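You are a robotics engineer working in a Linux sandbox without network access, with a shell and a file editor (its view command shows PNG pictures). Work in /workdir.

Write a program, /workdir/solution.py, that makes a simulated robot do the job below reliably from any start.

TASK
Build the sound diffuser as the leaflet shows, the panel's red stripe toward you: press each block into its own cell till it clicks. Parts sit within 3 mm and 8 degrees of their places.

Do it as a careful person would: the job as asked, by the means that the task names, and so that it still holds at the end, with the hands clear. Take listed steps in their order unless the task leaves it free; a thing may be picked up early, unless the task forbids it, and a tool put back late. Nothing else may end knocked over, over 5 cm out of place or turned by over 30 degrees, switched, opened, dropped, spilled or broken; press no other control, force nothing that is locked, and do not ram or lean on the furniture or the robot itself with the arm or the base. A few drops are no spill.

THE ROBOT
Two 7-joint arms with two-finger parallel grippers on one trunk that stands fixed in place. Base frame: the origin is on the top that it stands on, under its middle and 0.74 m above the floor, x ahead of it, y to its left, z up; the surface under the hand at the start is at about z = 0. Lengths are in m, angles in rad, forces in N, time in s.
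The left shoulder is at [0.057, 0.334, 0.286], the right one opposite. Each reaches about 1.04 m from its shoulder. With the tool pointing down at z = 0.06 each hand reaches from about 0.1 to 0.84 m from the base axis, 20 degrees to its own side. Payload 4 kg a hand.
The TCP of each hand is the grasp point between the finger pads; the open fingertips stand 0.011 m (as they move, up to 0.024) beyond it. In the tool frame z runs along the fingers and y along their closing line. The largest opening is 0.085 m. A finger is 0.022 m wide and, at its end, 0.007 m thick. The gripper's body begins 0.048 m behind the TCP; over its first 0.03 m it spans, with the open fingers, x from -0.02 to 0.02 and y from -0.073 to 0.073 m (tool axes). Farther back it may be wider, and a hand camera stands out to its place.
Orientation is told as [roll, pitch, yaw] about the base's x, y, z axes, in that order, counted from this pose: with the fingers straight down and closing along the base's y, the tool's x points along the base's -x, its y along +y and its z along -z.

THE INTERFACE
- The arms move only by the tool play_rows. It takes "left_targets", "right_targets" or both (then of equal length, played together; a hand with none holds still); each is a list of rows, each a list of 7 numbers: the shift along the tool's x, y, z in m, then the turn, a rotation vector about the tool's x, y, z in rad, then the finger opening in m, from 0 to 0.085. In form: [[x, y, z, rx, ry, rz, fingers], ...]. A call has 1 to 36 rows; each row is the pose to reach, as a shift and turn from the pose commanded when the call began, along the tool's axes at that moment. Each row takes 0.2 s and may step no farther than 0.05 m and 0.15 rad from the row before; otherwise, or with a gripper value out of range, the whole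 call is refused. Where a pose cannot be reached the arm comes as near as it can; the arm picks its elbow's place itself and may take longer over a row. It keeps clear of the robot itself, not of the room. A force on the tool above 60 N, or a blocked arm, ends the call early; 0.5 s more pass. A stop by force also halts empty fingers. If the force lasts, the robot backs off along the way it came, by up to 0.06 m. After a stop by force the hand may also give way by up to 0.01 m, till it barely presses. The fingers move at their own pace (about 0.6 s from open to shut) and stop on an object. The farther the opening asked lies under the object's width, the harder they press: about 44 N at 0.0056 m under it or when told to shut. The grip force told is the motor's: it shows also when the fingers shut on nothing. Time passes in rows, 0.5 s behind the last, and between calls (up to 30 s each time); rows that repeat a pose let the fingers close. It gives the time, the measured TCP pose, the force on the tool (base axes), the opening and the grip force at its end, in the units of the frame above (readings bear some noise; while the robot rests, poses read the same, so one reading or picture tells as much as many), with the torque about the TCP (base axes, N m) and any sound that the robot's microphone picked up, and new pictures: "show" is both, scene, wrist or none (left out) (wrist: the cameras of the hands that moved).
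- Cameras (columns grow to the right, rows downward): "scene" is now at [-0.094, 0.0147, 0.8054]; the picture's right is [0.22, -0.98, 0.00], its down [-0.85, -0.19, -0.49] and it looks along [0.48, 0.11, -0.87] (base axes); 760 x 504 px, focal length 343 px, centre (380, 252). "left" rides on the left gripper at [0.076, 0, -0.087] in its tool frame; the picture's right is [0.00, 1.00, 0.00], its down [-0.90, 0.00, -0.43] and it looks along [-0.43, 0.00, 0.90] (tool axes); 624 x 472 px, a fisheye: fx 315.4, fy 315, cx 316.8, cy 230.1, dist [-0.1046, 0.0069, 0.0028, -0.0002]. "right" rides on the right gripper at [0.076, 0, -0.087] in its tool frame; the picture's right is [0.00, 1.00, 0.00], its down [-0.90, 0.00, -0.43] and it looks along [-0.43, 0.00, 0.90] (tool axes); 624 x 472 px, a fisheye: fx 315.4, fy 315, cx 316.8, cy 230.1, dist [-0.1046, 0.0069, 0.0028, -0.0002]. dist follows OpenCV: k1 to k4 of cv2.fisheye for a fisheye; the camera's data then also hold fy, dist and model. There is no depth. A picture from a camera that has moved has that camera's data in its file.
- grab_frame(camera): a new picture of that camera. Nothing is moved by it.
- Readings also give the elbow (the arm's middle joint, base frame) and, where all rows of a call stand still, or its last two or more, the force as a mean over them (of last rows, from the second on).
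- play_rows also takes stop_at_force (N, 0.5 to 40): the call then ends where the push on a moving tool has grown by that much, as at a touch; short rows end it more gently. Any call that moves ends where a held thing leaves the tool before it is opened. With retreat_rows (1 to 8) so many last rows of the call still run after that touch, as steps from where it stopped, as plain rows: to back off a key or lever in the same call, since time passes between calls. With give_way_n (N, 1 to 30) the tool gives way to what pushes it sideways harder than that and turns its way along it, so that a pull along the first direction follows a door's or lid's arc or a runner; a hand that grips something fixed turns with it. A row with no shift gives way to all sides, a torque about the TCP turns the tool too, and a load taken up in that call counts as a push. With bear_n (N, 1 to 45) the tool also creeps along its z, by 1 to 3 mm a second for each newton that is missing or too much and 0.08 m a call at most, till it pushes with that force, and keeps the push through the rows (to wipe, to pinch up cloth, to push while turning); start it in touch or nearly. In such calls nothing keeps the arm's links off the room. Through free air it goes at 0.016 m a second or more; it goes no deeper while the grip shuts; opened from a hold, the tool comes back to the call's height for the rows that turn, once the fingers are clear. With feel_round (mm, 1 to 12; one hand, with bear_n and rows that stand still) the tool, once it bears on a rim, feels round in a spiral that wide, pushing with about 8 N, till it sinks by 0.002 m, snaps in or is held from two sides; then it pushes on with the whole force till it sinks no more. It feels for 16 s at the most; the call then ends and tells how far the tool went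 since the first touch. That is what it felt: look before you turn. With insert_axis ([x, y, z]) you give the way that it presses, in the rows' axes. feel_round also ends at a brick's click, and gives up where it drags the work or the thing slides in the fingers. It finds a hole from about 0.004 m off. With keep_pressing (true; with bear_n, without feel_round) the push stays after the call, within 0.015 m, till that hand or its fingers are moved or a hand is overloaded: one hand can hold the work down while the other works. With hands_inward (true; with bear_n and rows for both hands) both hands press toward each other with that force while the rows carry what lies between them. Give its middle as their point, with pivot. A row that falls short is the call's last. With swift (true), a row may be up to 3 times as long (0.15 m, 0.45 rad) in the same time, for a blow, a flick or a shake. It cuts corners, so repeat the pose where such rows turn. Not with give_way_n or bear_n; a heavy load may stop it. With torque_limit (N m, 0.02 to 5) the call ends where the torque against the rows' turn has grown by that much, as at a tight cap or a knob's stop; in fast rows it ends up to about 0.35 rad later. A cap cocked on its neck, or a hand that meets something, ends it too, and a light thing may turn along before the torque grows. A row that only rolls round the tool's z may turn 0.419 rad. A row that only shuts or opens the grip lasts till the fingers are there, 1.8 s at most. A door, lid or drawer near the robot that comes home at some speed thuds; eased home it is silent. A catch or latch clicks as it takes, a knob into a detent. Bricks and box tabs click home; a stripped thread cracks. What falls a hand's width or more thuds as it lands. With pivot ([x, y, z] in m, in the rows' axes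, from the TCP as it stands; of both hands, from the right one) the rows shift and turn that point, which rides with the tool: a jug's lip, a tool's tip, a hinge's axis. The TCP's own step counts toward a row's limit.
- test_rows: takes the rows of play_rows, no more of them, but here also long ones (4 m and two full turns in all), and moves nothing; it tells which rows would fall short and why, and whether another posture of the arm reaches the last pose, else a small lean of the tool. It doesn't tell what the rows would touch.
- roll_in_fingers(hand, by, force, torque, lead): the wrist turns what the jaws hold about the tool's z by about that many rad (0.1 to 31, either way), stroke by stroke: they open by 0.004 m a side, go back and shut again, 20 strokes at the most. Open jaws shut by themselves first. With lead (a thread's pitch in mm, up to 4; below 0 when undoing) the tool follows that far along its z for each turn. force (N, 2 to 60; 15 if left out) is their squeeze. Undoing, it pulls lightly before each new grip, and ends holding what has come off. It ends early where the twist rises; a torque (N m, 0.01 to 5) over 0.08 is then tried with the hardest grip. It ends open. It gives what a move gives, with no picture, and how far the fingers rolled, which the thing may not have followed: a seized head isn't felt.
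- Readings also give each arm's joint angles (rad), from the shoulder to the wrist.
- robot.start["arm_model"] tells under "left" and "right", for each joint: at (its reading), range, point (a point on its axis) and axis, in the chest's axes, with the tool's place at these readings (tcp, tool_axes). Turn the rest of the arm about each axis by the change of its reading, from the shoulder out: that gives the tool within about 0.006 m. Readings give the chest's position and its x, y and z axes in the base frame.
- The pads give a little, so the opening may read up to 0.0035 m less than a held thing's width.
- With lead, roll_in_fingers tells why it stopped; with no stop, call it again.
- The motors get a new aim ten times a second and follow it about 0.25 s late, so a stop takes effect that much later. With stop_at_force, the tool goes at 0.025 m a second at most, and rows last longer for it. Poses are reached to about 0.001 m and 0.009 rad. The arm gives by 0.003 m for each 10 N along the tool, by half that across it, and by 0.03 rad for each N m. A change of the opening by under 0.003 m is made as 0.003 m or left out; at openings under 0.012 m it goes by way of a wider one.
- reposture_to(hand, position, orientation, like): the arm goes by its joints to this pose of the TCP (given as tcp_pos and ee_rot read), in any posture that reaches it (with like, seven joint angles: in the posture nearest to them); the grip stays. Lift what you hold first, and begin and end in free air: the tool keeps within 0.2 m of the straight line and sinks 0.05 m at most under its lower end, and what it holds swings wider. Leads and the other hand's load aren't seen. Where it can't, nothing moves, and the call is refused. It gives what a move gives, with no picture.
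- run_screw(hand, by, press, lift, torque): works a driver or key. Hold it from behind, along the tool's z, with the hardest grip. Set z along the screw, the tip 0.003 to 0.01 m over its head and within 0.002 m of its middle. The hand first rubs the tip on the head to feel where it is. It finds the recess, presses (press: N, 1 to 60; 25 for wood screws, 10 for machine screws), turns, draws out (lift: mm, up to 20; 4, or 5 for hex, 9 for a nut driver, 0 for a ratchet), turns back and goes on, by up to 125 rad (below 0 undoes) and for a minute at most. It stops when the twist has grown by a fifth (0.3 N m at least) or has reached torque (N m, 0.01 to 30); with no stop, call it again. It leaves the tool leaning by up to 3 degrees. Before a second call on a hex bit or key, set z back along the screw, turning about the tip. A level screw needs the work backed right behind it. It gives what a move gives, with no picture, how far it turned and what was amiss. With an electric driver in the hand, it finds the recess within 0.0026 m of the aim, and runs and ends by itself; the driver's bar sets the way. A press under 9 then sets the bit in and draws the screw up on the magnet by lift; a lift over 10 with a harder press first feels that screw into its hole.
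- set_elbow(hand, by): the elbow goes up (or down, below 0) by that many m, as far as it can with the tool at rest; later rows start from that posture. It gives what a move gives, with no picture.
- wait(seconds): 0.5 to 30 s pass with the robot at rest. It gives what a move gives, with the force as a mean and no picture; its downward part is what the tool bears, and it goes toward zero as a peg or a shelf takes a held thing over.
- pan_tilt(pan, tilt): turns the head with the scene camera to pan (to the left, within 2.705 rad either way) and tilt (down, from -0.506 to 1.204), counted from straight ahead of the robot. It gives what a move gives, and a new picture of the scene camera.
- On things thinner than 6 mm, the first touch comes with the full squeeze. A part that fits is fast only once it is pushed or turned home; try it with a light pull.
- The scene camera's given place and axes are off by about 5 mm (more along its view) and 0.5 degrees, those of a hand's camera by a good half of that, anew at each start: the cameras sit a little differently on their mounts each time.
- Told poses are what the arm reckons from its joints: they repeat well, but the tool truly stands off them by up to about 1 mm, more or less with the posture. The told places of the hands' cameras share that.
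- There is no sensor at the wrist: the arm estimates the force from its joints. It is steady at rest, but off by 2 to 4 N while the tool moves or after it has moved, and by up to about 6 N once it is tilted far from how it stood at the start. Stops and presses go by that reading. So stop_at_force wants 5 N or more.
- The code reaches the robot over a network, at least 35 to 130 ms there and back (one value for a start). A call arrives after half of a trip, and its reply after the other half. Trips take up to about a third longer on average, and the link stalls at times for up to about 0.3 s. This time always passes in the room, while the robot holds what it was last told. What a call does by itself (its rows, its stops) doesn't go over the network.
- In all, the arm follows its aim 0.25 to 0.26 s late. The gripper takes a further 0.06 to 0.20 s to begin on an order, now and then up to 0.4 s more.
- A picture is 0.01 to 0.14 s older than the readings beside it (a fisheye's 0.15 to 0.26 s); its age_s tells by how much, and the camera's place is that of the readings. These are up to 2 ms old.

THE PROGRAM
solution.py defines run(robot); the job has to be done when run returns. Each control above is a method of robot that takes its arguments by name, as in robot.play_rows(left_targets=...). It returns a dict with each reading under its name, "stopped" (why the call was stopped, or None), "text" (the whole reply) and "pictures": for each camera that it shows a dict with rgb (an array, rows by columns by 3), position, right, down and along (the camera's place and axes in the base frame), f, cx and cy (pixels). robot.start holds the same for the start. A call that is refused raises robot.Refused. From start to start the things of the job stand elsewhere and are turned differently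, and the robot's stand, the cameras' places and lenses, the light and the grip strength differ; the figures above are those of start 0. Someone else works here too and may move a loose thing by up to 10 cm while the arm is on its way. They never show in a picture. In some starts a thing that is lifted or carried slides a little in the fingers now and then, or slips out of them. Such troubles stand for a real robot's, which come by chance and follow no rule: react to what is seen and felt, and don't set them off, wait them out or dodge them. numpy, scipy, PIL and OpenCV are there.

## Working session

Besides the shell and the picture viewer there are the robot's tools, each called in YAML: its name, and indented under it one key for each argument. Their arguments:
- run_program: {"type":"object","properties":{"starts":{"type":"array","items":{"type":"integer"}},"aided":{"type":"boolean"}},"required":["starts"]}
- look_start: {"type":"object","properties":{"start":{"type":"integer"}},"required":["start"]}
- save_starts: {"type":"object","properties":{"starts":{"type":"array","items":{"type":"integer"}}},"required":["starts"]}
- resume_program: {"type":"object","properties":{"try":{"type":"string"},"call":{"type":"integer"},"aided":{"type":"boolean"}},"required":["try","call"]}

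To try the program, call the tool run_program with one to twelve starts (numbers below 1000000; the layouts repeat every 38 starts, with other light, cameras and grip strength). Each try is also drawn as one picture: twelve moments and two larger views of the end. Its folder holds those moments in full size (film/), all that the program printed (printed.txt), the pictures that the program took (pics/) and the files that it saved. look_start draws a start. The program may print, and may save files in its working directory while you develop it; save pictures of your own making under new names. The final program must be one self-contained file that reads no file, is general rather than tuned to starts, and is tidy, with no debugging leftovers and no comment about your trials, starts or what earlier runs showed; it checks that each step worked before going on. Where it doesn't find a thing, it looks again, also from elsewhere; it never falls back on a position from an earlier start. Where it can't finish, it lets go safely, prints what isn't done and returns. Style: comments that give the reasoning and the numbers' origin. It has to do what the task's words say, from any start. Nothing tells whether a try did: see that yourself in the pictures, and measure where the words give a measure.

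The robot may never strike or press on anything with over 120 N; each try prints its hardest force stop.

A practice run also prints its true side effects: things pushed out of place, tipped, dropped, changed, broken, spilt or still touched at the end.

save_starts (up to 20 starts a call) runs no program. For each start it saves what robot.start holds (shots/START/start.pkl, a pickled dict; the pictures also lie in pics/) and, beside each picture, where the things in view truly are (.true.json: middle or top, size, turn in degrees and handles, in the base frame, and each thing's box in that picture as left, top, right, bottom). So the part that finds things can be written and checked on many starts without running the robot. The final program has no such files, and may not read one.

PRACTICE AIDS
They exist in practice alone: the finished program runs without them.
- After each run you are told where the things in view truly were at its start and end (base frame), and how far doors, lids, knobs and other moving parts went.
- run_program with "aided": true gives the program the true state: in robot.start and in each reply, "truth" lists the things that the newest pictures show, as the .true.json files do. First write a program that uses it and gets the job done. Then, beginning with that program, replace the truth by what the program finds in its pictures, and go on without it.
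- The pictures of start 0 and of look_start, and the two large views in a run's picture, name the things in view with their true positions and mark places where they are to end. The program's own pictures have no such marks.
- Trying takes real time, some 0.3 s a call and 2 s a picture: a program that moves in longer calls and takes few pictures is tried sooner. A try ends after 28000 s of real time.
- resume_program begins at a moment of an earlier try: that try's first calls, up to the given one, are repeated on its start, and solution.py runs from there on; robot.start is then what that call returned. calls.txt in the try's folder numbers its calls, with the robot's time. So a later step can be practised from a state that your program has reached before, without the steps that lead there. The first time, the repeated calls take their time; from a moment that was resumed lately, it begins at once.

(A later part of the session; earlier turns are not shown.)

```bash
cd /workdir/dev; ls -la; cat mklay.log | tail -5; wc -l parts/*.py; cat mk.sh build.sh
```

```text
total 8176
drwxr-xr-x 3 agent agent    4096 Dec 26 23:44 .
drwxr-xr-x 7 agent agent    4096 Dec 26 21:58 ..
-rwxr-xr-x 1 agent agent      63 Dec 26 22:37 build.sh
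-rw-r--r-- 1 agent agent    2195 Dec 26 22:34 col.py
-rw-r--r-- 1 agent agent    1101 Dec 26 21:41 common.py
-rw-r--r-- 1 agent agent   85786 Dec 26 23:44 core.py
-rw-r--r-- 1 agent agent    1932 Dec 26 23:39 dbgio.py
-rw-r--r-- 1 agent agent    6142 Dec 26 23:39 debug.py
-rw-r--r-- 1 agent agent    1778 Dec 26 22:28 kin_test.py
-rw-r--r-- 1 agent agent   18842 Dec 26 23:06 layouts.pkl
-rw-r--r-- 1 agent agent    2245 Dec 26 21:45 mini.py
-rwxr-xr-x 1 agent agent     259 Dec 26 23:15 mk.sh
-rw-r--r-- 1 agent agent     219 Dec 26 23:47 mklay.log
-rw-r--r-- 1 agent agent     439 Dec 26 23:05 mklay.py
-rw-r--r-- 1 agent agent    1374 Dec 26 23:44 mklay38.py
-rw-r--r-- 1 agent agent 1189825 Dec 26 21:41 o0.jpg
-rw-r--r-- 1 agent agent 1136335 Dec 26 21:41 o19.jpg
drwxr-xr-x 2 agent agent    4096 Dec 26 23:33 parts
-rw-r--r-- 1 agent agent     442 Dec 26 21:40 sheet.py
-rw-r--r-- 1 agent agent  904173 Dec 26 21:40 sheet0.jpg
-rw-r--r-- 1 agent agent  901202 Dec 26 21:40 sheet12.jpg
-rw-r--r-- 1 agent agent  864585 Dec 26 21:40 sheet18.jpg
-rw-r--r-- 1 agent agent     401 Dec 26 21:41 sheet2.py
-rw-r--r-- 1 agent agent  817495 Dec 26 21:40 sheet24.jpg
-rw-r--r-- 1 agent agent  821276 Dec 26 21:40 sheet30.jpg
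-rw-r--r-- 1 agent agent  304300 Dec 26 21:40 sheet36.jpg
-rw-r--r-- 1 agent agent  838581 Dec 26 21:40 sheet6.jpg
-rw-r--r-- 1 agent agent     132 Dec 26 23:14 sub.py
-rw-r--r-- 1 agent agent    1122 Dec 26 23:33 t_cal.py
-rw-r--r-- 1 agent agent     980 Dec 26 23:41 t_dbg.py
-rw-r--r-- 1 agent agent    1022 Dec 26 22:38 t_f.py
-rw-r--r-- 1 agent agent    4707 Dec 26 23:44 t_fake.py
-rw-r--r-- 1 agent agent    1446 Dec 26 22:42 t_fit.py
-rw-r--r-- 1 agent agent     743 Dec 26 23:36 t_head.py
-rw-r--r-- 1 agent agent    1931 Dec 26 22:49 t_leaf.py
-rw-r--r-- 1 agent agent     934 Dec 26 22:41 t_look.py
-rw-r--r-- 1 agent agent    1061 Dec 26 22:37 t_panel.py
-rw-r--r-- 1 agent agent     962 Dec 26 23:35 t_phantom.py
-rw-r--r-- 1 agent agent    1847 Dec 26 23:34 t_prof.py
-rw-r--r-- 1 agent agent     587 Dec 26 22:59 t_s2.py
-rw-r--r-- 1 agent agent    1287 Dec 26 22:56 t_s3.py
-rw-r--r-- 1 agent agent     351 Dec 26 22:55 t_s4.py
-rw-r--r-- 1 agent agent    2761 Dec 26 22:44 t_scale.py
-rw-r--r-- 1 agent agent    1612 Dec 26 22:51 t_survey.py
-rw-r--r-- 1 agent agent   90407 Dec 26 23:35 v.jpg
-rw-r--r-- 1 agent agent   42821 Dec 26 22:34 v.png
-rw-r--r-- 1 agent agent  178106 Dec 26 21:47 v2.jpg
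-rw-r--r-- 1 agent agent     580 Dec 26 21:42 view.py
0 16 []; 1 16 [102]; 2 16 []; 3 16 []; 4 16 []; 5 16 []; 6 16 []; 7 16 []; 8 16 []; 9 16 []; 10 16 [101]; 11 16 []; 12 16 []; 13 16 []; 14 16 []; 15 16 []; 16 16 []; 17 16 []; 18 16 []; 19 16 []; 20 16 []; 21 16 [101];   159 parts/10_geom.py
  158 parts/20_arm.py
  247 parts/30_view.py
  216 parts/40_blocks.py
   76 parts/50_leaflet.py
  128 parts/60_bench.py
  217 parts/70_plan.py
  377 parts/80_job.py
 1578 total
#!/bin/bash
# usage: mk.sh [STOP_SEATED [STOP_T [RESUME]]]  -> debug solution.py
cd /workdir; dev/build.sh; (cat dev/core.py dev/debug.py; echo; echo "STOP_SEATED, STOP_T, RESUME = ${1:-99}, ${2:-2500}, ${3:-None}") > solution.py; python -c "import solution"
#!/bin/bash
cd /workdir; cat dev/parts/[0-9]*.py > dev/core.py
```

```bash
cd /workdir/dev; cat parts/10_geom.py parts/20_arm.py
```

```text
import itertools
from collections import namedtuple

import cv2
import numpy as np
from scipy.optimize import least_squares
from scipy.spatial.transform import Rotation
from scipy.special import ndtr

# ---------------------------------------------------------------- the kit
# Lengths are in m. The kit's sizes were measured on the parts; where the parts are is
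# always taken from the pictures.
SIDE = 0.038                      # every block is this square
LENGTH = {"white": 0.030, "yellow": 0.055, "teal": 0.080, "brown": 0.105}  # leaflet's order
COUNT = {"white": 5, "yellow": 4, "teal": 4, "brown": 4}                   # leaflet's parts list
CHAMFER, BEVEL = 0.0018, 0.0008   # round a block's foot, and round its head; only the foot clicks in
COLS, ROWS = 5, 4                 # cells along the stripe, and away from it
PITCH, WALL, RIM = 0.042, 0.003, 0.012
BOARD_TOP, CELL_FLOOR, PANEL_TOP = 0.009, 0.027, 0.039
PANEL_HALF = np.array([COLS, ROWS]) * PITCH / 2 - WALL / 2 + RIM
BOARD_HALF = np.array([0.345, 0.138])  # the building board, with the panel in its middle
STRIPE_HALF = np.array([0.030, 0.0035])

UP = np.array([0.0, 0.0, 1.0])
DOWN_R = np.diag([-1.0, 1.0, -1.0])    # the tool's axes at roll = pitch = yaw = 0


class Failed(Exception):
    """A step did not work; the caller looks again or gives up."""


# ---------------------------------------------------------------- poses and boxes
def unit(v):
    return v / (np.linalg.norm(v, axis=-1, keepdims=True) + 1e-12)


def rot(v):
    """Rotation matrix (or a stack of them) of a rotation vector."""
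    v = np.asarray(v, float)
    return cv2.Rodrigues(v)[0] if v.ndim == 1 else Rotation.from_rotvec(v).as_matrix()


def rotvec(R):
    return Rotation.from_matrix(R).as_rotvec()


def angle(Ra, Rb):
    return float(np.arccos(np.clip((np.trace(Ra.T @ Rb) - 1) / 2, -1, 1)))


def swing(a, b):
    """Rotation vector of the shortest turn from direction a to direction b."""
    n = np.cross(a, b)
    return unit(n) * np.arctan2(np.linalg.norm(n), a @ b)


def tool(yaw=0.0, pitch=0.0):
    """Tool axes; a negative pitch swings the fingers away from the hand camera."""
    return rot(UP * yaw) @ rot([0.0, pitch, 0.0]) @ DOWN_R


class Pose(namedtuple("Pose", "p R")):
    """A place and axes (the columns of R)."""

    def __matmul__(self, other):
        return Pose(self.p + self.R @ other.p, self.R @ other.R)

    def inv(self):
        return Pose(-self.R.T @ self.p, self.R.T)

    def shifted(self, d):
        return Pose(self.p + d, self.R)

    def apply(self, points):
        return points @ self.R.T + self.p


CORNERS = np.array(list(itertools.product((-1.0, 1.0), repeat=3)))


class Boxes(namedtuple("Boxes", "c R h")):
    """A stack of boxes: middles, axes and half sizes."""

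    @staticmethod
    def spans(rows):
        """From rows of x0, x1, y0, y1, z0, z1."""
        s = np.array(rows, float).reshape(-1, 3, 2)
        return Boxes(s.mean(2), np.tile(np.eye(3), (len(s), 1, 1)), np.abs(s[..., 1] - s[..., 0]) / 2)

    @staticmethod
    def join(parts):
        return Boxes(*(np.concatenate(f) for f in zip(Boxes.spans([]), *parts)))

    @staticmethod
    def bars(a, b, radius):
        """Square bars from the points a to the points b."""
        z = unit(b - a)
        x = unit(np.cross(z, [0.6, 0.8, 0.01]))
        h = np.c_[np.full((len(z), 2), radius), np.linalg.norm(b - a, axis=1) / 2 + radius / 2]
        return Boxes((a + b) / 2, np.stack([x, np.cross(z, x), z], -1), h)

    def pick(self, which):
        return Boxes(*(f[which] for f in self))

    def at(self, *poses):
        """These boxes carried to each of the poses, pose by pose."""
        p, R = np.array([a.p for a in poses]), np.array([a.R for a in poses])
        return Boxes((p[:, None] + np.einsum("nij,mj->nmi", R, self.c)).reshape(-1, 3),
                     (R[:, None] @ self.R[None]).reshape(-1, 3, 3), np.tile(self.h, (len(p), 1)))

    def corners(self):
        return self.c[:, None] + np.einsum("nij,nkj->nki", self.R, CORNERS * self.h[:, None])

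    def gaps(self, other, far=0.03):
        """Each box's clearance from the other boxes (separating axes), capped at far."""
        out = np.full(len(self.c), far)
        reach = [np.einsum("nij,nj->ni", np.abs(b.R), b.h) for b in (self, other)]
        near = np.abs(self.c[:, None] - other.c[None]) < reach[0][:, None] + reach[1][None] + far
        i, j = np.nonzero(near.all(2))
        if len(i):
            A, B = self.R[i].transpose(0, 2, 1), other.R[j].transpose(0, 2, 1)
            axes = np.concatenate([A, B, unit(np.cross(A[:, :, None], B[:, None])).reshape(-1, 9, 3)], 1)
            gap = (np.abs(axes @ (other.c[j] - self.c[i])[..., None])
                   - np.abs(axes @ self.R[i]) @ self.h[i][..., None]
                   - np.abs(axes @ other.R[j]) @ other.h[j][..., None])[..., 0]
            gap[np.linalg.norm(axes, axis=2) < 0.5] = -1.0  # parallel edges give no axis
            np.minimum.at(out, i, gap.max(1))
        return out

    def hide(self, eye, points):
        """Which of the points lie behind one of the boxes, seen from the eye."""
        o = np.einsum("nji,nj->ni", self.R, eye - self.c)[:, None]
        d = np.einsum("nji,mj->nmi", self.R, points - eye) + 1e-12
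        a, b = (-self.h[:, None] - o) / d, (self.h[:, None] - o) / d
        enter, leave = np.minimum(a, b).max(2), np.maximum(a, b).min(2)
        return ((enter < leave) & (enter < 0.995) & (leave > 0)).any(0)


def half_size(colour):
    return np.array([SIDE, SIDE, LENGTH[colour]]) / 2


class Block:
    """A block; the z axis of its pose runs along its length."""

    def __init__(self, colour, pose, heading=0.0):
        self.colour, self.pose, self.half = colour, pose, half_size(colour)
        self.heading = heading   # evidence that z points to its head (above 0) or to its foot
        self.seen_from = np.inf  # from how far off its pose was measured
        self.sure = 2.0          # how surely it is a block; see Patch.support

    def foot_toward(self, direction):
        """Whether the end that points that way has been seen to be the foot."""
        return self.heading * np.sign(self.pose.R[:, 2] @ direction) < -0.5

    def box(self, grow=0.0):
        return Boxes(self.pose.p[None], self.pose.R[None], self.half[None] + grow)


# ---------------------------------------------------------------- the hand and the arm
OPEN = 0.085
ROW_SHIFT, ROW_TURN = 0.045, 0.14  # just under what one row may step
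WRIST = 0.31                       # from the TCP back to the wrist's middle (arm model)
LINK_RADIUS = 0.05
PADS, PALM = [0, 1, 3, 4], [2, 5, 6]  # which of the hand's boxes its own camera sees


def tip_reach(opening):
    """How far the fingertips stand beyond the TCP: they swing on links 57 mm long,
    from 24 mm when shut to 11 mm when open."""
    return 0.0243 - 0.057 + np.sqrt(0.057 ** 2 - (opening / 2 - 0.006) ** 2)


def pad_reach(opening):
    """From the TCP to where the pads grip: half a pad's width short of the fingertips."""
    return tip_reach(opening) - 0.011


def hand_boxes(opening):
    """The hand's outline in the tool's axes, measured with the other hand's camera."""
    y, t = opening / 2, tip_reach(opening)
    rows = []
    for s in (-1, 1):
        rows += [[-0.011, 0.011, s * y, s * (y + 0.0075), t - 0.038, t],              # pad
                 [-0.009, 0.009, s * y, s * (y + 0.014), t - 0.040, t - 0.005],        # its back
                 [-0.017, 0.017, s * y, s * (y + 0.033), t - 0.062, t - 0.038]]        # knuckle
    wide = max(0.069, y + 0.033)
    rows += [[-0.020, 0.020, -wide, wide, -0.100, -0.048],       # palm and links
             [-0.040, 0.040, -0.040, 0.040, -WRIST, -0.098],     # housing and wrist
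             [-0.053, -0.030, -0.020, 0.020, -0.122, -0.084],    # plug box
             [0.035, 0.102, -0.020, 0.020, -0.128, -0.084],      # hand camera
             [0.035, 0.082, -0.047, 0.047, -0.172, -0.134]]      # sensor head
    return Boxes.spans(rows)


def line(a, b, step=ROW_SHIFT, turns=0):
    """Poses from a (left out) to b, a row apart. The lean and the turn about the vertical
    change evenly, so the fingers keep pointing downward; turns adds whole turns, to go
    the other way round."""
    leans = [swing(-UP, x.R[:, 2]) for x in (a, b)]
    yaws = [rotvec(rot(-lean) @ x.R @ DOWN_R)[2] for lean, x in zip(leans, (a, b))]
    turn = (yaws[1] - yaws[0] + np.pi) % (2 * np.pi) - np.pi
    turn -= np.copysign(2 * np.pi * turns, turn)
    lean = np.linalg.norm(leans[1] - leans[0])
    n = int(max(np.linalg.norm(b.p - a.p) / step, (np.hypot(turn, lean) + 0.3 * lean) / ROW_TURN)) + 1
    return [Pose(a.p + (b.p - a.p) * k, rot(leans[0] + (leans[1] - leans[0]) * k) @ tool(yaws[0] + turn * k))
            for k in np.arange(1, n + 1) / n]


class Arm:
    """One arm: its kinematics, its latest readings and what it holds."""

    def __init__(self, robot, name):
        self.robot, self.name = robot, name
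        self.side = 1.0 if name == "left" else -1.0
        model, chest = robot.start["arm_model"][name], np.array(robot.start["chest position"])
        self.zero, self.range = np.array(model["at"]), np.array(model["range"])
        self.points, self.axes = np.array(model["point"]) + chest, unit(np.array(model["axis"]))
        self.tcp = Pose(np.array(model["tcp"]) + chest, np.array(model["tool_axes"]).T)
        self.shoulder = self.points[1]
        self.read(robot.start)
        self.opening, self.arrived, self.clicked = OPEN, True, False
        self.held = None          # the Block in the fingers, its pose in the tool's axes
        self.camera_error = None  # see calibrate

    def read(self, reply):
        get = lambda key: np.array(reply[f"{self.name}_{key}"])
        self.pose = Pose(get("tcp_pos"), Rotation.from_euler("xyz", get("ee_rot")).as_matrix() @ DOWN_R)
        self.q, self.force, self.width = get("joint angles"), get("ft_force"), float(get("gripper_width"))

    def forward(self, q):
        """The tool's pose, and each joint's point and axis, at these joint angles."""
        R, t, points, axes = np.eye(3), np.zeros(3), np.empty((7, 3)), np.empty((7, 3))
        for i in range(7):
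            points[i], axes[i] = R @ self.points[i] + t, R @ self.axes[i]
            R = R @ rot(self.axes[i] * (q[i] - self.zero[i]))
            t = points[i] - R @ self.points[i]
        return Pose(t, R) @ self.tcp, points, axes

    def follow(self, q, poses):
        """Predict the joints along a path: the arm goes by least joint motion. Gives the last
        joint angles and the links' points for each pose, or None where the path comes near a
        joint's end (the arm would then swing its elbow far out to make up for it)."""
        margin = np.array([0.15, 0.15, 0.15, 0.04, 0.15, 0.08, 0.15])
        low = np.minimum(self.range[:, 0] + margin, q - 0.01)
        high = np.maximum(self.range[:, 1] - margin, q + 0.01)
        low[3] = min(0.25, q[3] - 0.01)  # a nearly straight elbow follows badly
        links = []
        now, points, axes = self.forward(q)
        for goal in poses:
            for _ in range(8):
                error = np.r_[goal.p - now.p, cv2.Rodrigues(goal.R @ now.R.T)[0][:, 0]]
                if np.abs(error[:3]).max() < 0.001 and np.abs(error[3:]).max() < 0.004:
                    break
                J = np.vstack([np.cross(axes, now.p - points).T, axes.T])
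                step = J.T @ np.linalg.solve(J @ J.T + 1e-5 * np.eye(6), error)
                q = q + step * min(1.0, 0.12 / np.abs(step).max())
                now, points, axes = self.forward(q)
            else:
                return None
            if (q < low).any() or (q > high).any():
                return None
            links.append(points[[1, 3, 5]])
        return q, np.array(links)

    def boxes(self, q=None):
        """The arm's links and its hand, where they are now or at these joint angles."""
        pose, points, _ = self.forward(self.q if q is None else q)
        return Boxes.bars(points[[1, 3]], points[[3, 5]], LINK_RADIUS), hand_boxes(self.width).at(pose)

    def elbow(self, q):
        """How far the elbow is swung outward from the top of its circle (rad), and by how much it
        would sink between the top and the circle's side."""
        shoulder, elbow, wrist = self.forward(q)[1][[1, 3, 5]]
        axis = unit(wrist - shoulder)
        top = UP - axis * axis[2]
        up, out = (elbow - shoulder) @ unit(top), (elbow - shoulder) @ unit(np.cross(top, axis)) * self.side
        return np.arctan2(out, up), np.hypot(out, up) * np.linalg.norm(top)

    def awkward(self, q):
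        """Whether the elbow has drifted over the top, or a joint has turned over or toward its end."""
        return self.elbow(q)[0] < 0.05 or min(q[1], q[5]) < 0 or np.abs(q[[0, 2, 4]]).max() > 2.7

    def ease(self):
        """Swing the elbow back to 0.8 rad if it has drifted far from there; the tool stays at rest."""
        swung, drop = self.elbow(self.q)
        if 0.05 < swung < 0.5 or swung > 1.25:
            self.read(self.robot.set_elbow(hand=self.name, by=float(drop * (np.cos(0.8) - np.cos(swung)))))

    def reposture(self, pose, joints):
        turn = Rotation.from_matrix(pose.R @ DOWN_R).as_euler("xyz")
        self.read(self.robot.reposture_to(hand=self.name, position=pose.p.tolist(), orientation=turn.tolist(), like=joints))

    def play(self, poses, opening=None, hold=0, **options):
        """Go through the poses, then stand for hold rows; gives why it was stopped, or None. Rows count
        from the pose last commanded. That is taken to be the measured one, so errors cannot add up."""
        self.opening = self.opening if opening is None else opening
        poses = list(poses) + [(poses or [self.pose])[-1]] * hold
        while True:
            poses[:1] = line(self.pose, poses[0], step=0.049)
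            rows, back = [], self.pose.inv()
            for pose in poses[:36]:
                local = back @ pose
                row = np.r_[local.p, rotvec(local.R), self.opening]
                if rows and np.linalg.norm(row[3:6] - rows[-1][3:6]) > 0.149:
                    break  # far from the call's first pose, rotation vectors step wider
                rows.append(row)
            targets = {f"{self.name}_targets": np.round(rows, 6).tolist()}
            reply = self.robot.play_rows(**targets, show="none", **options)
            self.read(reply)
            self.clicked |= "snap" in str(reply.get("heard"))
            goal, poses = poses[len(rows) - 1], poses[len(rows):]
            self.arrived = np.linalg.norm(goal.p - self.pose.p) < 0.012 and angle(goal.R, self.pose.R) < 0.06
            if reply["stopped"] or not self.arrived or not poses:
                return reply["stopped"]
```

```bash
cd /workdir/dev; cat parts/30_view.py parts/40_blocks.py
```

```text
# ---------------------------------------------------------------- pictures
def ramp(x, zero, one):
    """Evidence from -1 to 1 that is 0 at x = zero and 1 at x = one."""
    return np.clip((x - zero) / (one - zero), -1, 1)


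def lookup(image, uv):
    """The image's values at pixel places of any shape; 0 outside it."""
    flat = uv.reshape(-1, 2).astype(np.float32)
    padded = np.vstack([flat, np.zeros((-len(flat) % 256, 2), np.float32)]).reshape(-1, 256, 2)
    out = cv2.remap(image, padded, None, cv2.INTER_LINEAR)
    return out.reshape((-1,) + image.shape[2:])[:len(flat)].reshape(uv.shape[:-1] + image.shape[2:])


def fill_hull(mask, uv, value):
    hull = cv2.convexHull(np.clip(uv.reshape(-1, 2), -2000, 2000).astype(np.float32))
    cv2.fillConvexPoly(mask, np.round(hull * 4).astype(np.int32), value, shift=2)


def grid(xs, ys, z):
    x, y = np.meshgrid(xs, ys)
    return np.stack([x, y, np.full_like(x, z)], -1)


class View:
    """A picture with its camera. Colours are logarithms, so shade only shifts them."""

    def __init__(self, picture, arm=None, arms=Boxes.spans([])):
        """arm: the one that carries the camera. arms: boxes round the rest of both arms."""
        self.arms = arms
        self.lens = {k: v for k, v in picture.items() if k != "rgb"}
        axes = np.stack([picture[k] for k in ("right", "down", "along")], 1)
        self.told = Pose(np.array(picture["position"], float), Rotation.from_matrix(axes).as_matrix())
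        self.log = np.log(cv2.GaussianBlur(picture["rgb"].astype(np.float32), (0, 0), 0.6) + 4)
        self.mount(np.zeros(6))
        # free: 1 where the room shows, 0.5 on the pads, 0 on the rest of the hand and off the lens.
        self.free = np.ones(self.log.shape[:2], np.float32)
        if arm is not None:
            lens, (rows, cols) = self.lens, self.free.shape
            pixels = grid(np.arange(1.0, cols, 3), np.arange(1.0, rows, 3), 0.0)[..., :2]
            bent = (pixels - [lens["cx"], lens["cy"]]) / [lens["f"], lens["fy"]]
            rays = cv2.fisheye.undistortPoints(bent, np.eye(3), np.array(lens["dist"], float)).reshape(-1, 2)
            rays = self.told.apply(np.c_[rays, np.ones(len(rays))])
            hand = hand_boxes(arm.width).at(arm.pose)
            pads, rest = (hand.pick(part).hide(self.told.p, rays).reshape(bent.shape[:2]) for part in (PADS, PALM))
            rest |= np.linalg.norm(bent, axis=-1) > 0.95  # the fisheye's black rim
            self.free = cv2.erode(cv2.resize(np.float32((1 - 0.5 * pads) * ~rest), (cols, rows)), np.ones((5, 5)))
        # Bench, board and panel are all equally rosy, so their median takes out the colour cast.
        log, free = self.at(grid(np.arange(0.1, 0.9, 0.01), np.arange(-0.17, 0.3, 0.01), 0.0))
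        rosy = self.rosy(log[free > 0.9], 0.0)
        self.cast = float(np.median(rosy)) if len(rosy) > 20 else -0.05

    def mount(self, error):
        """Allow for the camera's mounting error: a shift and a turn in its own axes."""
        self.pose = self.told @ Pose(error[:3], rot(error[3:]))

    def project(self, points):
        d = (points - self.pose.p) @ self.pose.R
        lens = self.lens
        if lens.get("model") == "fisheye":
            r = np.hypot(d[..., 0], d[..., 1]) + 1e-12
            theta = np.minimum(np.arctan2(r, d[..., 2]), 1.7)
            scale = theta * np.polyval(np.r_[np.array(lens["dist"])[::-1], 1.0], theta ** 2) / r
        else:
            scale = 1 / np.maximum(d[..., 2], 1e-3)
        return d[..., :2] * scale[..., None] * [lens["f"], lens.get("fy", lens["f"])] + [lens["cx"], lens["cy"]]

    def at(self, points):
        """The colours seen toward these points, and how free the sight is."""
        uv = self.project(points)
        return lookup(self.log, uv), lookup(self.free, uv)

    def shows(self, box):
        """What part of the box is in the picture and not behind the hand."""
        return float(np.mean(lookup(self.free, self.project(box.corners() * 0.9 + box.c * 0.1)) > 0.9))

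    def rosy(self, log, cast=None):
        """Red and blue against green, weighted so that neither sun nor sky light changes it:
        0 on bench, board and panel, 0.04 on white, 0.22 on brown, -0.35 on yellow blocks."""
        return log[..., 0] - 1.74 * log[..., 1] + 0.74 * log[..., 2] - (self.cast if cast is None else cast)

    def looks(self, colour, log, pixel=None, free=None):
        """Evidence (-1 to 1) that these colours belong to a block of that colour. The limits lie
        midway between the measured colours. White is hardly rosier than the bench, so in an
        image (with pixel m per pixel) it also counts where it is brighter than all round it."""
        red, blue, rosy = log[..., 0] - log[..., 1], log[..., 2] - log[..., 1], self.rosy(log)
        if colour == "teal":
            return ramp(red, -0.17, -0.27)
        if colour == "yellow":
            return np.minimum(ramp(rosy, -0.11, -0.17), ramp(blue, -0.30, -0.40))
        if colour == "brown":
            return np.minimum.reduce([ramp(rosy, 0.11, 0.16), ramp(red, 0.15, 0.23), ramp(red, 0.85, 0.75)])
        plain = np.minimum.reduce([ramp(np.abs(rosy - 0.03), 0.12, 0.08), ramp(red, -0.17, -0.10), ramp(red, 0.28, 0.22)])
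        pale = np.minimum(plain, ramp(blue, -0.23, -0.17))
        if pixel is None:
            return pale
        # In this mix of green and blue, bench and board are equally bright and white is 0.18 brighter.
        light = cv2.GaussianBlur(log[..., 1] + 2 * log[..., 2], (0, 0), 0.001 / pixel) / 3
        known = cv2.erode(np.uint8((free > 0.9) & (plain > 0)), np.ones((5, 5))) > 0
        window = np.ones((int(0.065 / pixel) | 1,) * 2, np.uint8)  # wider than a white block looks
        lowest = cv2.erode(np.where(known, light, 9), window)
        bright = light - cv2.dilate(np.where(lowest < 9, lowest, 0), window)
        rosy = cv2.GaussianBlur(rosy, (0, 0), 0.0015 / pixel)
        return np.minimum(pale, ramp(bright + 2 * np.clip(rosy, 0, 0.045), 0.125, 0.185))


# ---------------------------------------------------------------- the panel
# The panel's own axes: origin on the bench under its middle, y toward the red stripe, z up.
STRIPE_Y = PANEL_HALF[1] - RIM / 2 + 0.001


def flat_pose(x, y, yaw):
    return Pose(np.array([x, y, 0.0]), rot(UP * yaw))


def flat_numbers(pose):
    return np.array([pose.p[0], pose.p[1], np.arctan2(pose.R[1, 0], pose.R[0, 0])])


def cell_pose(cell, colour):
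    """A seated block's pose in the panel's axes. Rows and columns count as on the leaflet:
    with the stripe toward the reader, from the far left cell."""
    row, col = cell
    return Pose(np.array([((COLS - 1) / 2 - col) * PITCH, (row - (ROWS - 1) / 2) * PITCH,
                          CELL_FLOOR + LENGTH[colour] / 2]), np.eye(3))


def find_panel(view, near=None):
    """The panel's rough pose, by matching its dark wood and red stripe against a view from
    above: all over the bench and any way round, or finely near a given pose. None if unseen."""
    if near is None:
        pixel, middle, half, yaws = 0.004, np.array([0.45, 0.0]), 0.42, np.arange(0, 2 * np.pi, 0.05)
    else:
        pixel, middle, half, yaws = 0.001, near.p[:2], 0.17, flat_numbers(near)[2] + np.arange(-0.08, 0.081, 0.01)
    steps = np.arange(-half, half, pixel)
    log, free = view.at(grid(middle[0] + steps, middle[1] + steps, PANEL_TOP))
    red, rosy, seen = log[..., 0] - log[..., 1], view.rosy(log), free > 0.9
    wood = np.minimum(ramp(red, 0.23, 0.29), ramp(np.abs(rosy), 0.12, 0.08))
    light = log[..., 1] - cv2.GaussianBlur(log[..., 1], (0, 0), 0.003 / pixel)
    image = np.dstack([wood, np.clip(ramp(rosy, 0.15, 0.4), 0, 1), ramp(light, 0.0, 0.1)]) * seen[..., None]
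    steps_in = np.arange(-0.148, 0.148, pixel)
    best = (0.0, None)
    for yaw in yaws:
        xy = (grid(steps_in, steps_in, 0.0) @ rot(UP * yaw))[..., :2]
        out = (np.abs(xy) - PANEL_HALF).max(-1)
        stripe = (np.abs(xy - [0, STRIPE_Y]) < STRIPE_HALF).all(-1)
        off_wall = np.abs((xy / PITCH + np.array([COLS, ROWS]) / 2 + 0.5) % 1 - 0.5).min(-1) * PITCH
        mean = lambda mask: mask / max(mask.sum(), 1)
        template = np.dstack([mean(out < 0) - mean((out > 0) & (out < 0.02)), mean(stripe),
                              mean((out < -RIM - 0.003) & (off_wall < WALL / 2)) * (near is not None)])
        _, score, _, at = cv2.minMaxLoc(cv2.matchTemplate(image.astype(np.float32), template.astype(np.float32),
                                                          cv2.TM_CCORR))
        if score > best[0]:
            best = (score, flat_pose(*(middle + steps[list(at)] - steps_in[0]), yaw))
    return best[1] if best[0] > 1.0 else None


def panel_marks():
    """Lines on the panel's top that can be measured: each cell's sides and the stripe's. For
    each its middle, the way across it, its half length and its kind."""
    marks = []
    for axis, (n, m) in enumerate(((COLS, ROWS), (ROWS, COLS))):
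        across, along = np.eye(3)[axis], np.eye(3)[1 - axis]
        for i, j in itertools.product(range(n + 1), range(m)):
            side = (i == n) - (i == 0)
            middle = across * ((i - n / 2) * PITCH - side * WALL / 2) + along * (j - (m - 1) / 2) * PITCH
            marks.append((middle, across * (side or 1), 0.011, "rim" if side else "wall"))
        for side in (-1, 1):
            marks.append((np.array([0, STRIPE_Y, 0]) + across * side * STRIPE_HALF[axis], -side * across,
                          0.6 * STRIPE_HALF[1 - axis], "stripe"))
    middle, across, length, kind = (np.array(f) for f in zip(*marks))
    return middle + UP * PANEL_TOP, across, length, kind


def measure_marks(view, panel, cover=None):
    """Where the marks show in this view: their middles and ways across in the panel's axes,
    and the unit rays (camera's axes) along which they were seen. cover: boxes that may hide them."""
    middle, across, length, kind = panel_marks()
    step, offsets = 0.0002, np.arange(-30, 31)  # 6 mm to either side
    along = np.cross(UP, across)[:, None] * length[:, None, None] * np.linspace(-1, 1, 9)[:, None]
    points = panel.apply((middle[:, None] + along)[:, None] + (across[:, None] * offsets[:, None] * step)[:, :, None])
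    log, free = view.at(points)
    seen = free.min((1, 2)) > 0.9
    if cover is not None and len(cover.c):
        ends = points[:, 10:-10:20, ::4]
        seen &= ~cover.hide(view.pose.p, ends.reshape(-1, 3)).reshape(len(ends), -1).any(1)
    light, rosy = log[..., 1].mean(2), view.rosy(log).mean(2)
    ahead = lambda profile, n: profile[:, 12 + n:len(offsets) - 12 + n]
    # A wall's top is a bright line; the rim is brighter than the cell, the stripe rosier than the rim.
    response = np.where((kind == "wall")[:, None],
                        np.sqrt(np.clip(ahead(light, 0) - ahead(light, -9), 0, None)
                                * np.clip(ahead(light, 0) - ahead(light, 9), 0, None)),
                        np.where((kind == "rim")[:, None], ahead(light, 3) - ahead(light, -3),
                                 ahead(rosy, 3) - ahead(rosy, -3)))
    peak = response.argmax(1)
    seen &= (response.max(1) > 0.05) & (peak > 0) & (peak < response.shape[1] - 1)
    found = panel.apply(middle + across * (offsets[12 + peak] * step)[:, None])
    return middle[seen], across[seen], unit(found[seen] - view.pose.p) @ view.pose.R


def mark_errors(camera, panel, marks):
    """By how many mm the measured marks miss the panel's lines, across them."""
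    middle, across, rays = marks
    eye = panel.inv() @ camera
    rays = rays @ eye.R.T
    hit = eye.p + rays * ((PANEL_TOP - eye.p[2]) / rays[:, 2])[:, None]
    return ((hit - middle) * across).sum(1) * 1000


def fit_panel(view, panel, cover=None, spread=(0.002, 0.002, 0.01)):
    """The panel's pose as this view shows it, starting from one that is good to the spread."""
    start = flat_numbers(panel)
    for _ in range(2):
        marks = measure_marks(view, panel, cover)
        if len(marks[0]) < 4:
            break
        fit = least_squares(lambda x: np.r_[mark_errors(view.pose, flat_pose(*(start + x * spread)), marks), 0.3 * x],
                            np.zeros(3), loss="cauchy", f_scale=0.4)
        panel = flat_pose(*(start + fit.x * spread))
    return panel


def calibrate(views, panel):
    """A hand camera's mounting error and the panel's pose, from views of the panel with the
    wrist turned differently: the error turns with the wrist and the panel does not. Gives both
    and the median miss in mm."""
    spread = np.array([0.003] * 3 + [0.006] * 3 + [0.01, 0.01, 0.05])  # the told errors; a rough panel
    start = np.r_[np.zeros(6), flat_numbers(panel)]
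    seen_at = [find_panel(view, panel) or panel for view in views]
    x = np.zeros(9)
    for _ in range(3):
        marks = [measure_marks(view, fit_panel(view, pose)) for view, pose in zip(views, seen_at)]

        def errors(x):
            e = start + x * spread
            error, pose = Pose(e[:3], rot(e[3:6])), flat_pose(*e[6:])
            return np.concatenate([mark_errors(v.told @ error, pose, m) for v, m in zip(views, marks)] + [0.4 * x])

        x = least_squares(errors, least_squares(errors, x).x, loss="cauchy", f_scale=0.5).x
        e = start + x * spread
        seen_at = [flat_pose(*e[6:])] * len(views)
        for view in views:
            view.mount(e[:6])
    misses = np.abs(errors(x)[:-9])
    return e[:6], seen_at[0], float(np.median(misses)) if len(misses) > 20 * len(views) else np.inf


# ---------------------------------------------------------------- seeing blocks
# A box's edges as pairs of corners and its faces' normals. AROUND[face, edge] is +-1 for the
# four edges of a face, signed so that they run the same way round it.
EDGES = np.array([(a, b) for a in range(8) for b in range(a) if np.abs(CORNERS[a] - CORNERS[b]).sum() == 2])
NORMALS = np.vstack([np.eye(3), -np.eye(3)])
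AROUND = (np.sign(NORMALS @ np.cross(CORNERS[EDGES[:, 1]], CORNERS[EDGES[:, 0]]).T)
          * (NORMALS @ CORNERS[EDGES].mean(1).T == 1))
LYING = rot([0.0, np.pi / 2, 0.0])


def edge_points(corners, n):
    """n points along each edge, for corners of shape (..., 8, dimensions)."""
    k = ((np.arange(n, dtype=np.float32) + 0.5) / n)[:, None]
    return corners[..., EDGES[:, 0], None, :] * (1 - k) + corners[..., EDGES[:, 1], None, :] * k


def search(score, start, spread, rounds=12, size=120):
    """The numbers with the highest score and that score, by the cross-entropy method: sample,
    keep the best eighth, and sample again in their shape."""
    random = np.random.default_rng(0)
    best = mean = np.array(start, float)
    shape = np.diag(np.square(spread))
    for _ in range(rounds):
        x = mean + random.standard_normal((size, len(mean))) @ np.linalg.cholesky(shape).T
        x[0], x[1] = best, mean
        scores = score(x)
        elite = x[np.argsort(-scores)[:size // 8]]
        steps = elite - (mean + elite.mean(0)) / 2
        best, mean, shape = elite[0], elite.mean(0), 0.25 * shape + 0.75 * steps.T @ steps / len(elite)
    return best, float(scores.max())


class Patch:
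    """The surroundings of a block in one view, straightened to a pinhole picture, for scoring
    poses. cover: boxes that hide the block or explain its colour otherwise."""

    def __init__(self, view, colour, centre, cover, held=False):
        distance, self.f = np.linalg.norm(centre - view.pose.p), view.lens["f"]
        self.eye = Pose(view.pose.p, rot(swing(view.pose.R[:, 2], unit(centre - view.pose.p))) @ view.pose.R)
        self.colour, self.half, self.pixel = colour, half_size(colour), distance / self.f
        self.n = int((0.045 + LENGTH[colour] / 2) / self.pixel)
        steps = np.arange(-self.n, self.n + 1) * self.pixel
        log, free = view.at(self.eye.apply(grid(steps, steps, distance)))
        self.free = np.float32(free > (0.4 if held else 0.9))
        for corners in cover.corners():
            if ((corners - self.eye.p) @ self.eye.R[:, 2]).min() > 0.01:
                fill_hull(self.free, self.project(corners), 0.0)
        self.evidence = view.looks(colour, log, self.pixel, self.free) * self.free
        # A white block's sides are often as dull as the bench, so they only count in favour.
        sides = np.maximum(self.evidence, -0.1) if colour == "white" else self.evidence
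        sums = np.cumsum(np.dstack([self.evidence, sides]), axis=1)
        # Edges as doubled-angle vectors, scaled so that every clear one peaks near 1.
        light = np.exp(log)
        gx, gy = (cv2.Sobel(light, -1, *order, scale=1 / 8) for order in ((1, 0), (0, 1)))
        peak = cv2.dilate((gx ** 2 + gy ** 2).sum(2), np.ones((5, 5)))
        grain = (0.02 * cv2.blur(light, (7, 7))) ** 2  # wood grain changes by up to 2 % a pixel
        scale = cv2.erode(self.free, np.ones((3, 3))) / (peak + grain.sum(2))
        self.maps = np.dstack([sums - sums[:, self.n, None], (gx ** 2 - gy ** 2).sum(2) * scale,
                               (2 * gx * gy).sum(2) * scale]).astype(np.float32)

    def project(self, points):
        d = (points - self.eye.p) @ self.eye.R
        return np.float32(d[..., :2] / np.maximum(d[..., 2:], 0.01) * self.f + self.n)

    def terms(self, p, R):
        """For a stack of poses: each face's area in the picture (below 0 if it faces away) and the
        colour evidence on it (summed along its edges, by Green's theorem); each edge's length
        and how well the picture has an edge along it."""
        uv = self.project(p[:, None] + (CORNERS * self.half) @ R.transpose(0, 2, 1))
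        du, dv = np.moveaxis(uv[:, EDGES[:, 1]] - uv[:, EDGES[:, 0]], -1, 0)
        top, side, cosine, sine = np.moveaxis(lookup(self.maps, edge_points(uv, 10)).mean(2), -1, 0)
        area = (uv[:, EDGES, 0].mean(2) * dv) @ AROUND.T
        inside = np.where(R[:, 2] @ NORMALS.T > 0.7, (top * dv) @ AROUND.T, (side * dv) @ AROUND.T)
        length = np.hypot(du, dv) + 1e-6
        return area, inside, length, (cosine * (dv ** 2 - du ** 2) - sine * 2 * du * dv) / length ** 2

    def score(self, p, R):
        """About 1 for the colour on the visible faces plus about 1 for their edges."""
        area, inside, length, edge = self.terms(p, R)
        # An edge shows if one of its faces does; faces under 3 pixels wide merge with their neighbour.
        shows = np.clip((area[:, :, None] * np.abs(AROUND)).max(1) / length / 3, 0, 1)
        size = np.sqrt(SIDE * max(SIDE, LENGTH[self.colour])) / self.pixel
        trust = 0.5 if self.colour == "white" else 1.0  # sunlit bench can look white too
        return trust * (inside * (area > 0)).sum(1) / size ** 2 + (shows * length * edge).sum(1) / (4 * size)

    def support(self, block):
        """How much of the block is in sight (0 to 1), and how surely it is there (about 1 or more
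        if so): its colour has to stand out against a 6 mm band round it. Of a white block only
        the upper face counts, and edges have to run all round that face or the whole block."""
        corners, white = block.box().corners()[0], self.colour == "white"
        inside, band = np.zeros_like(self.free), np.zeros_like(self.free)
        fill_hull(inside, self.project(corners[np.argsort(corners[:, 2])[4 * white:]]), 1.0)
        fill_hull(band, self.project(block.box(0.006).corners()), 1.0)
        fill_hull(band, self.project(block.box(0.001).corners()), 0.0)
        mean = lambda mask: (mask * self.evidence).sum() / ((mask * self.free).sum() + 1)
        seen, sure = (inside * self.free).sum() / (inside.sum() + 1), mean(inside) - mean(band)
        if white:
            area, _, _, edge = (f[0] for f in self.terms(block.pose.p[None], block.pose.R[None]))
            rounds = AROUND[(NORMALS @ block.pose.R[2]).argmax()] != 0, (area > 0) @ AROUND != 0
            edge[lookup(self.free, edge_points(self.project(corners), 5)).mean(1) < 0.7] = 0.3  # hidden: unknown
            closed = max(np.sort(edge[r])[:r.sum() // 2].mean() for r in rounds)
            sure = min(sure / 0.6, closed / 0.22)
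        return seen, sure


def levelled(pose):
    """The pose turned so that its most upright axis is vertical."""
    axis = pose.R[:, np.abs(pose.R[2]).argmax()]
    return Pose(pose.p, rot(swing(axis * np.sign(axis[2]), UP)) @ pose.R)


def fit_resting(patches, ground, guess, reach):
    """The pose of a block that rests on the ground boxes, near a guess that is good to reach (m).
    Each pose tried is lowered till it touches, and height counts against it, so a block is taken
    as leaning or lying on another only where it must or clearly does."""
    half, pixel, corner = patches[0].half, 0.001, guess.p[:2] - 0.13
    heights = np.zeros((260, 260), np.float32)
    for corners in sorted(ground.corners(), key=lambda c: c[:, 2].max()):
        fill_hull(heights, (corners[:, :2] - corner) / pixel, float(np.sort(corners[:, 2])[4]))
    height = lambda xy: lookup(heights, (xy - corner) / pixel)
    outline = np.float32(np.vstack([*edge_points(CORNERS, 9), CORNERS]) * half)

    def poses(x, start):
        """The resting poses for rows of shift and turn, and the highest ground under each."""
        R, xy = rot(x[:, 2:]) @ start.R, start.p[:2] + x[:, :2]
        points = outline @ np.float32(R).transpose(0, 2, 1)
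        under = height(points[..., :2] + xy[:, None])
        return np.c_[xy, (under - points[..., 2]).max(1)], R, under.max(1)

    def score(x, start):
        p, R, under = poses(x, start)
        raised = p[:, 2] - half[np.abs(start.R[2]).argmax()]
        unstable = np.maximum(raised - under, 0)  # higher than it would be lying level
        return (np.mean([patch.score(p, R) for patch in patches], 0)
                - 10 * (raised + unstable) - np.minimum(100 * unstable, 0.1))

    def settle(starts, shift, tilt, turn, rounds):
        """Each start's best pose nearby, with its score; the best first."""
        found = []
        for start in starts:
            x, value = search(lambda x: score(x, start), np.zeros(5), [shift, shift, tilt, tilt, turn], rounds)
            found.append((Pose(*(f[0] for f in poses(x[None], start)[:2])), value))
        return sorted(found, key=lambda f: -f[1])

    postures = ((np.eye(3), (0.0, 0.8)), (LYING, (0.0, 1.05, 2.1)))
    rough = settle([Pose(guess.p, rot(UP * yaw) @ R) for R, yaws in postures for yaw in yaws], reach, 0.05, 0.4, 8)
    standing, lying = (next((pose for pose, _ in rough if (abs(pose.R[2, 2]) > 0.7) == up), guess) for up in (True, False))
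    level, level_score = settle([levelled(pose) for pose in (standing, lying, guess)], 0.002, 1e-5, 0.06, 8)[0]
    # Across the board's edge a block leans downhill, by 0.1 to 0.4 rad.
    steps = np.linspace(-0.04, 0.04, 21)
    around = grid(steps, steps, 0.0).reshape(-1, 3)
    downhill = unit(-np.minimum(height(level.p[:2] + around[:, :2]), BOARD_TOP) @ around * 1e3).round(1)
    tipped = [Pose(pose.p, rot(0.25 * np.cross(UP, downhill)) @ levelled(pose).R) for pose in (standing, lying)]
    leaning, leaning_score = settle([rough[0][0], guess] + tipped, 0.003, 0.1, 0.08, 12)[0]
    return settle([leaning], 0.001, 0.03, 0.02, 8)[0][0] if leaning_score > level_score + 0.04 else level


def fit_held(view, hand, block):
    """A held block's pose in the tool's axes, or None if it does not show. Between the pads it
    can only have slid and pivoted about their closing line."""
    patch = Patch(view, block.colour, (hand @ block.pose).p, Boxes.spans([]), held=True)

    # The far end's chamfer faces away from the camera, so the block looks that much shorter.
    patch.half = block.half - UP * CHAMFER / 2
    nearer = -np.sign(block.pose.R[2, 2]) * CHAMFER / 2

    def poses(x):
        turn = rot(np.outer(x[:, 3], [0, 1, 0]))
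        return turn @ block.pose.p + x[:, :3], turn @ block.pose.R

    def score(x):
        p, R = poses(x)
        return patch.score(hand.apply(p + R[..., 2] * nearer), hand.R @ R) - np.linalg.norm(x / [0.15, 0.03, 0.15, 3.0], axis=1)

    x, _ = max((search(score, np.zeros(4), np.array([0.002, 0.0003, 0.002, 0.03]) * wide, 14) for wide in (1, 2.5, 5)),
               key=lambda found: found[1])
    pose = Pose(*(f[0] for f in poses(x[None])))
    return pose if patch.support(Block(block.colour, hand @ pose))[1] > 0.7 else None


def misfit(profile, u, band, pixel):
    """The least squared misfit of a brightness profile (at the places u) to a band of that width
    between two evenly shaded faces, wherever it lies and however sharp the camera is."""
    best = np.inf
    for middle, blur in itertools.product(np.arange(-0.002, 0.002, pixel / 4), (0.75, 0.9, 1.1, 1.35, 1.6)):
        before, after = (ndtr((u - middle + s * band / 2) / (blur * pixel)) for s in (1, -1))
        terms = np.c_[np.ones(len(u)), before, after, (1 - before) * u / 0.005, after * u / 0.005]
        best = min(best, np.mean((terms @ np.linalg.lstsq(terms, profile, rcond=None)[0] - profile) ** 2))
    return best


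def heading_seen(view, block, cover):
    """Evidence that the block's z axis points to its head. Where an end and a side both show, the
    foot's chamfer lies between them as a band of its own shade; the head's bevel is half as wide."""
    evidence = 0.0
    for end, side in itertools.product((-1, 1), NORMALS[[0, 1, 3, 4]]):
        end_face, side_face = block.pose.R[:, 2] * end, block.pose.R @ side
        middle = block.pose.p + end_face * block.half[2] + side_face * SIDE / 2
        sight, pixel = unit(view.pose.p - middle), np.linalg.norm(view.pose.p - middle) / view.lens["f"]
        if min(end_face @ sight, side_face @ sight) < 0.25 or pixel > 0.0007:
            continue
        along = np.cross(side_face, end_face)
        across, u = unit(np.cross(sight, along)), np.arange(-70, 71) * 0.0001
        strip = lambda shear: middle + np.linspace(-0.012, 0.012, 25)[:, None, None] * (along + shear * across) + u[:, None] * across
        if view.at(strip(0))[1].min() < 0.4 or cover.hide(view.pose.p, strip(0)[::4, ::35].reshape(-1, 3)).any():
            continue
        # Averaging along the edge takes out the grain; the sharpest average runs truly along it.
        profile = max((np.exp(view.at(strip(shear))[0]).sum(2).mean(0) for shear in np.arange(-0.06, 0.061, 0.015)),
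                      key=lambda p: np.square(np.diff(p)).sum())
        steepest = 38 + np.abs(np.diff(profile))[38:-38].argmax()
        profile, u = profile[steepest - 38:steepest + 39] / profile.mean(), u[32:-32]
        head, foot = (misfit(profile, u, size * abs((side_face - end_face) @ across), pixel) + 0.003 ** 2
                      for size in (BEVEL, CHAMFER))
        odds = np.log(foot / head)
        evidence += end * np.clip(odds - np.clip(odds, -0.3, 0.3), -2, 2)  # shading alone gives up to 0.3
    return evidence
```

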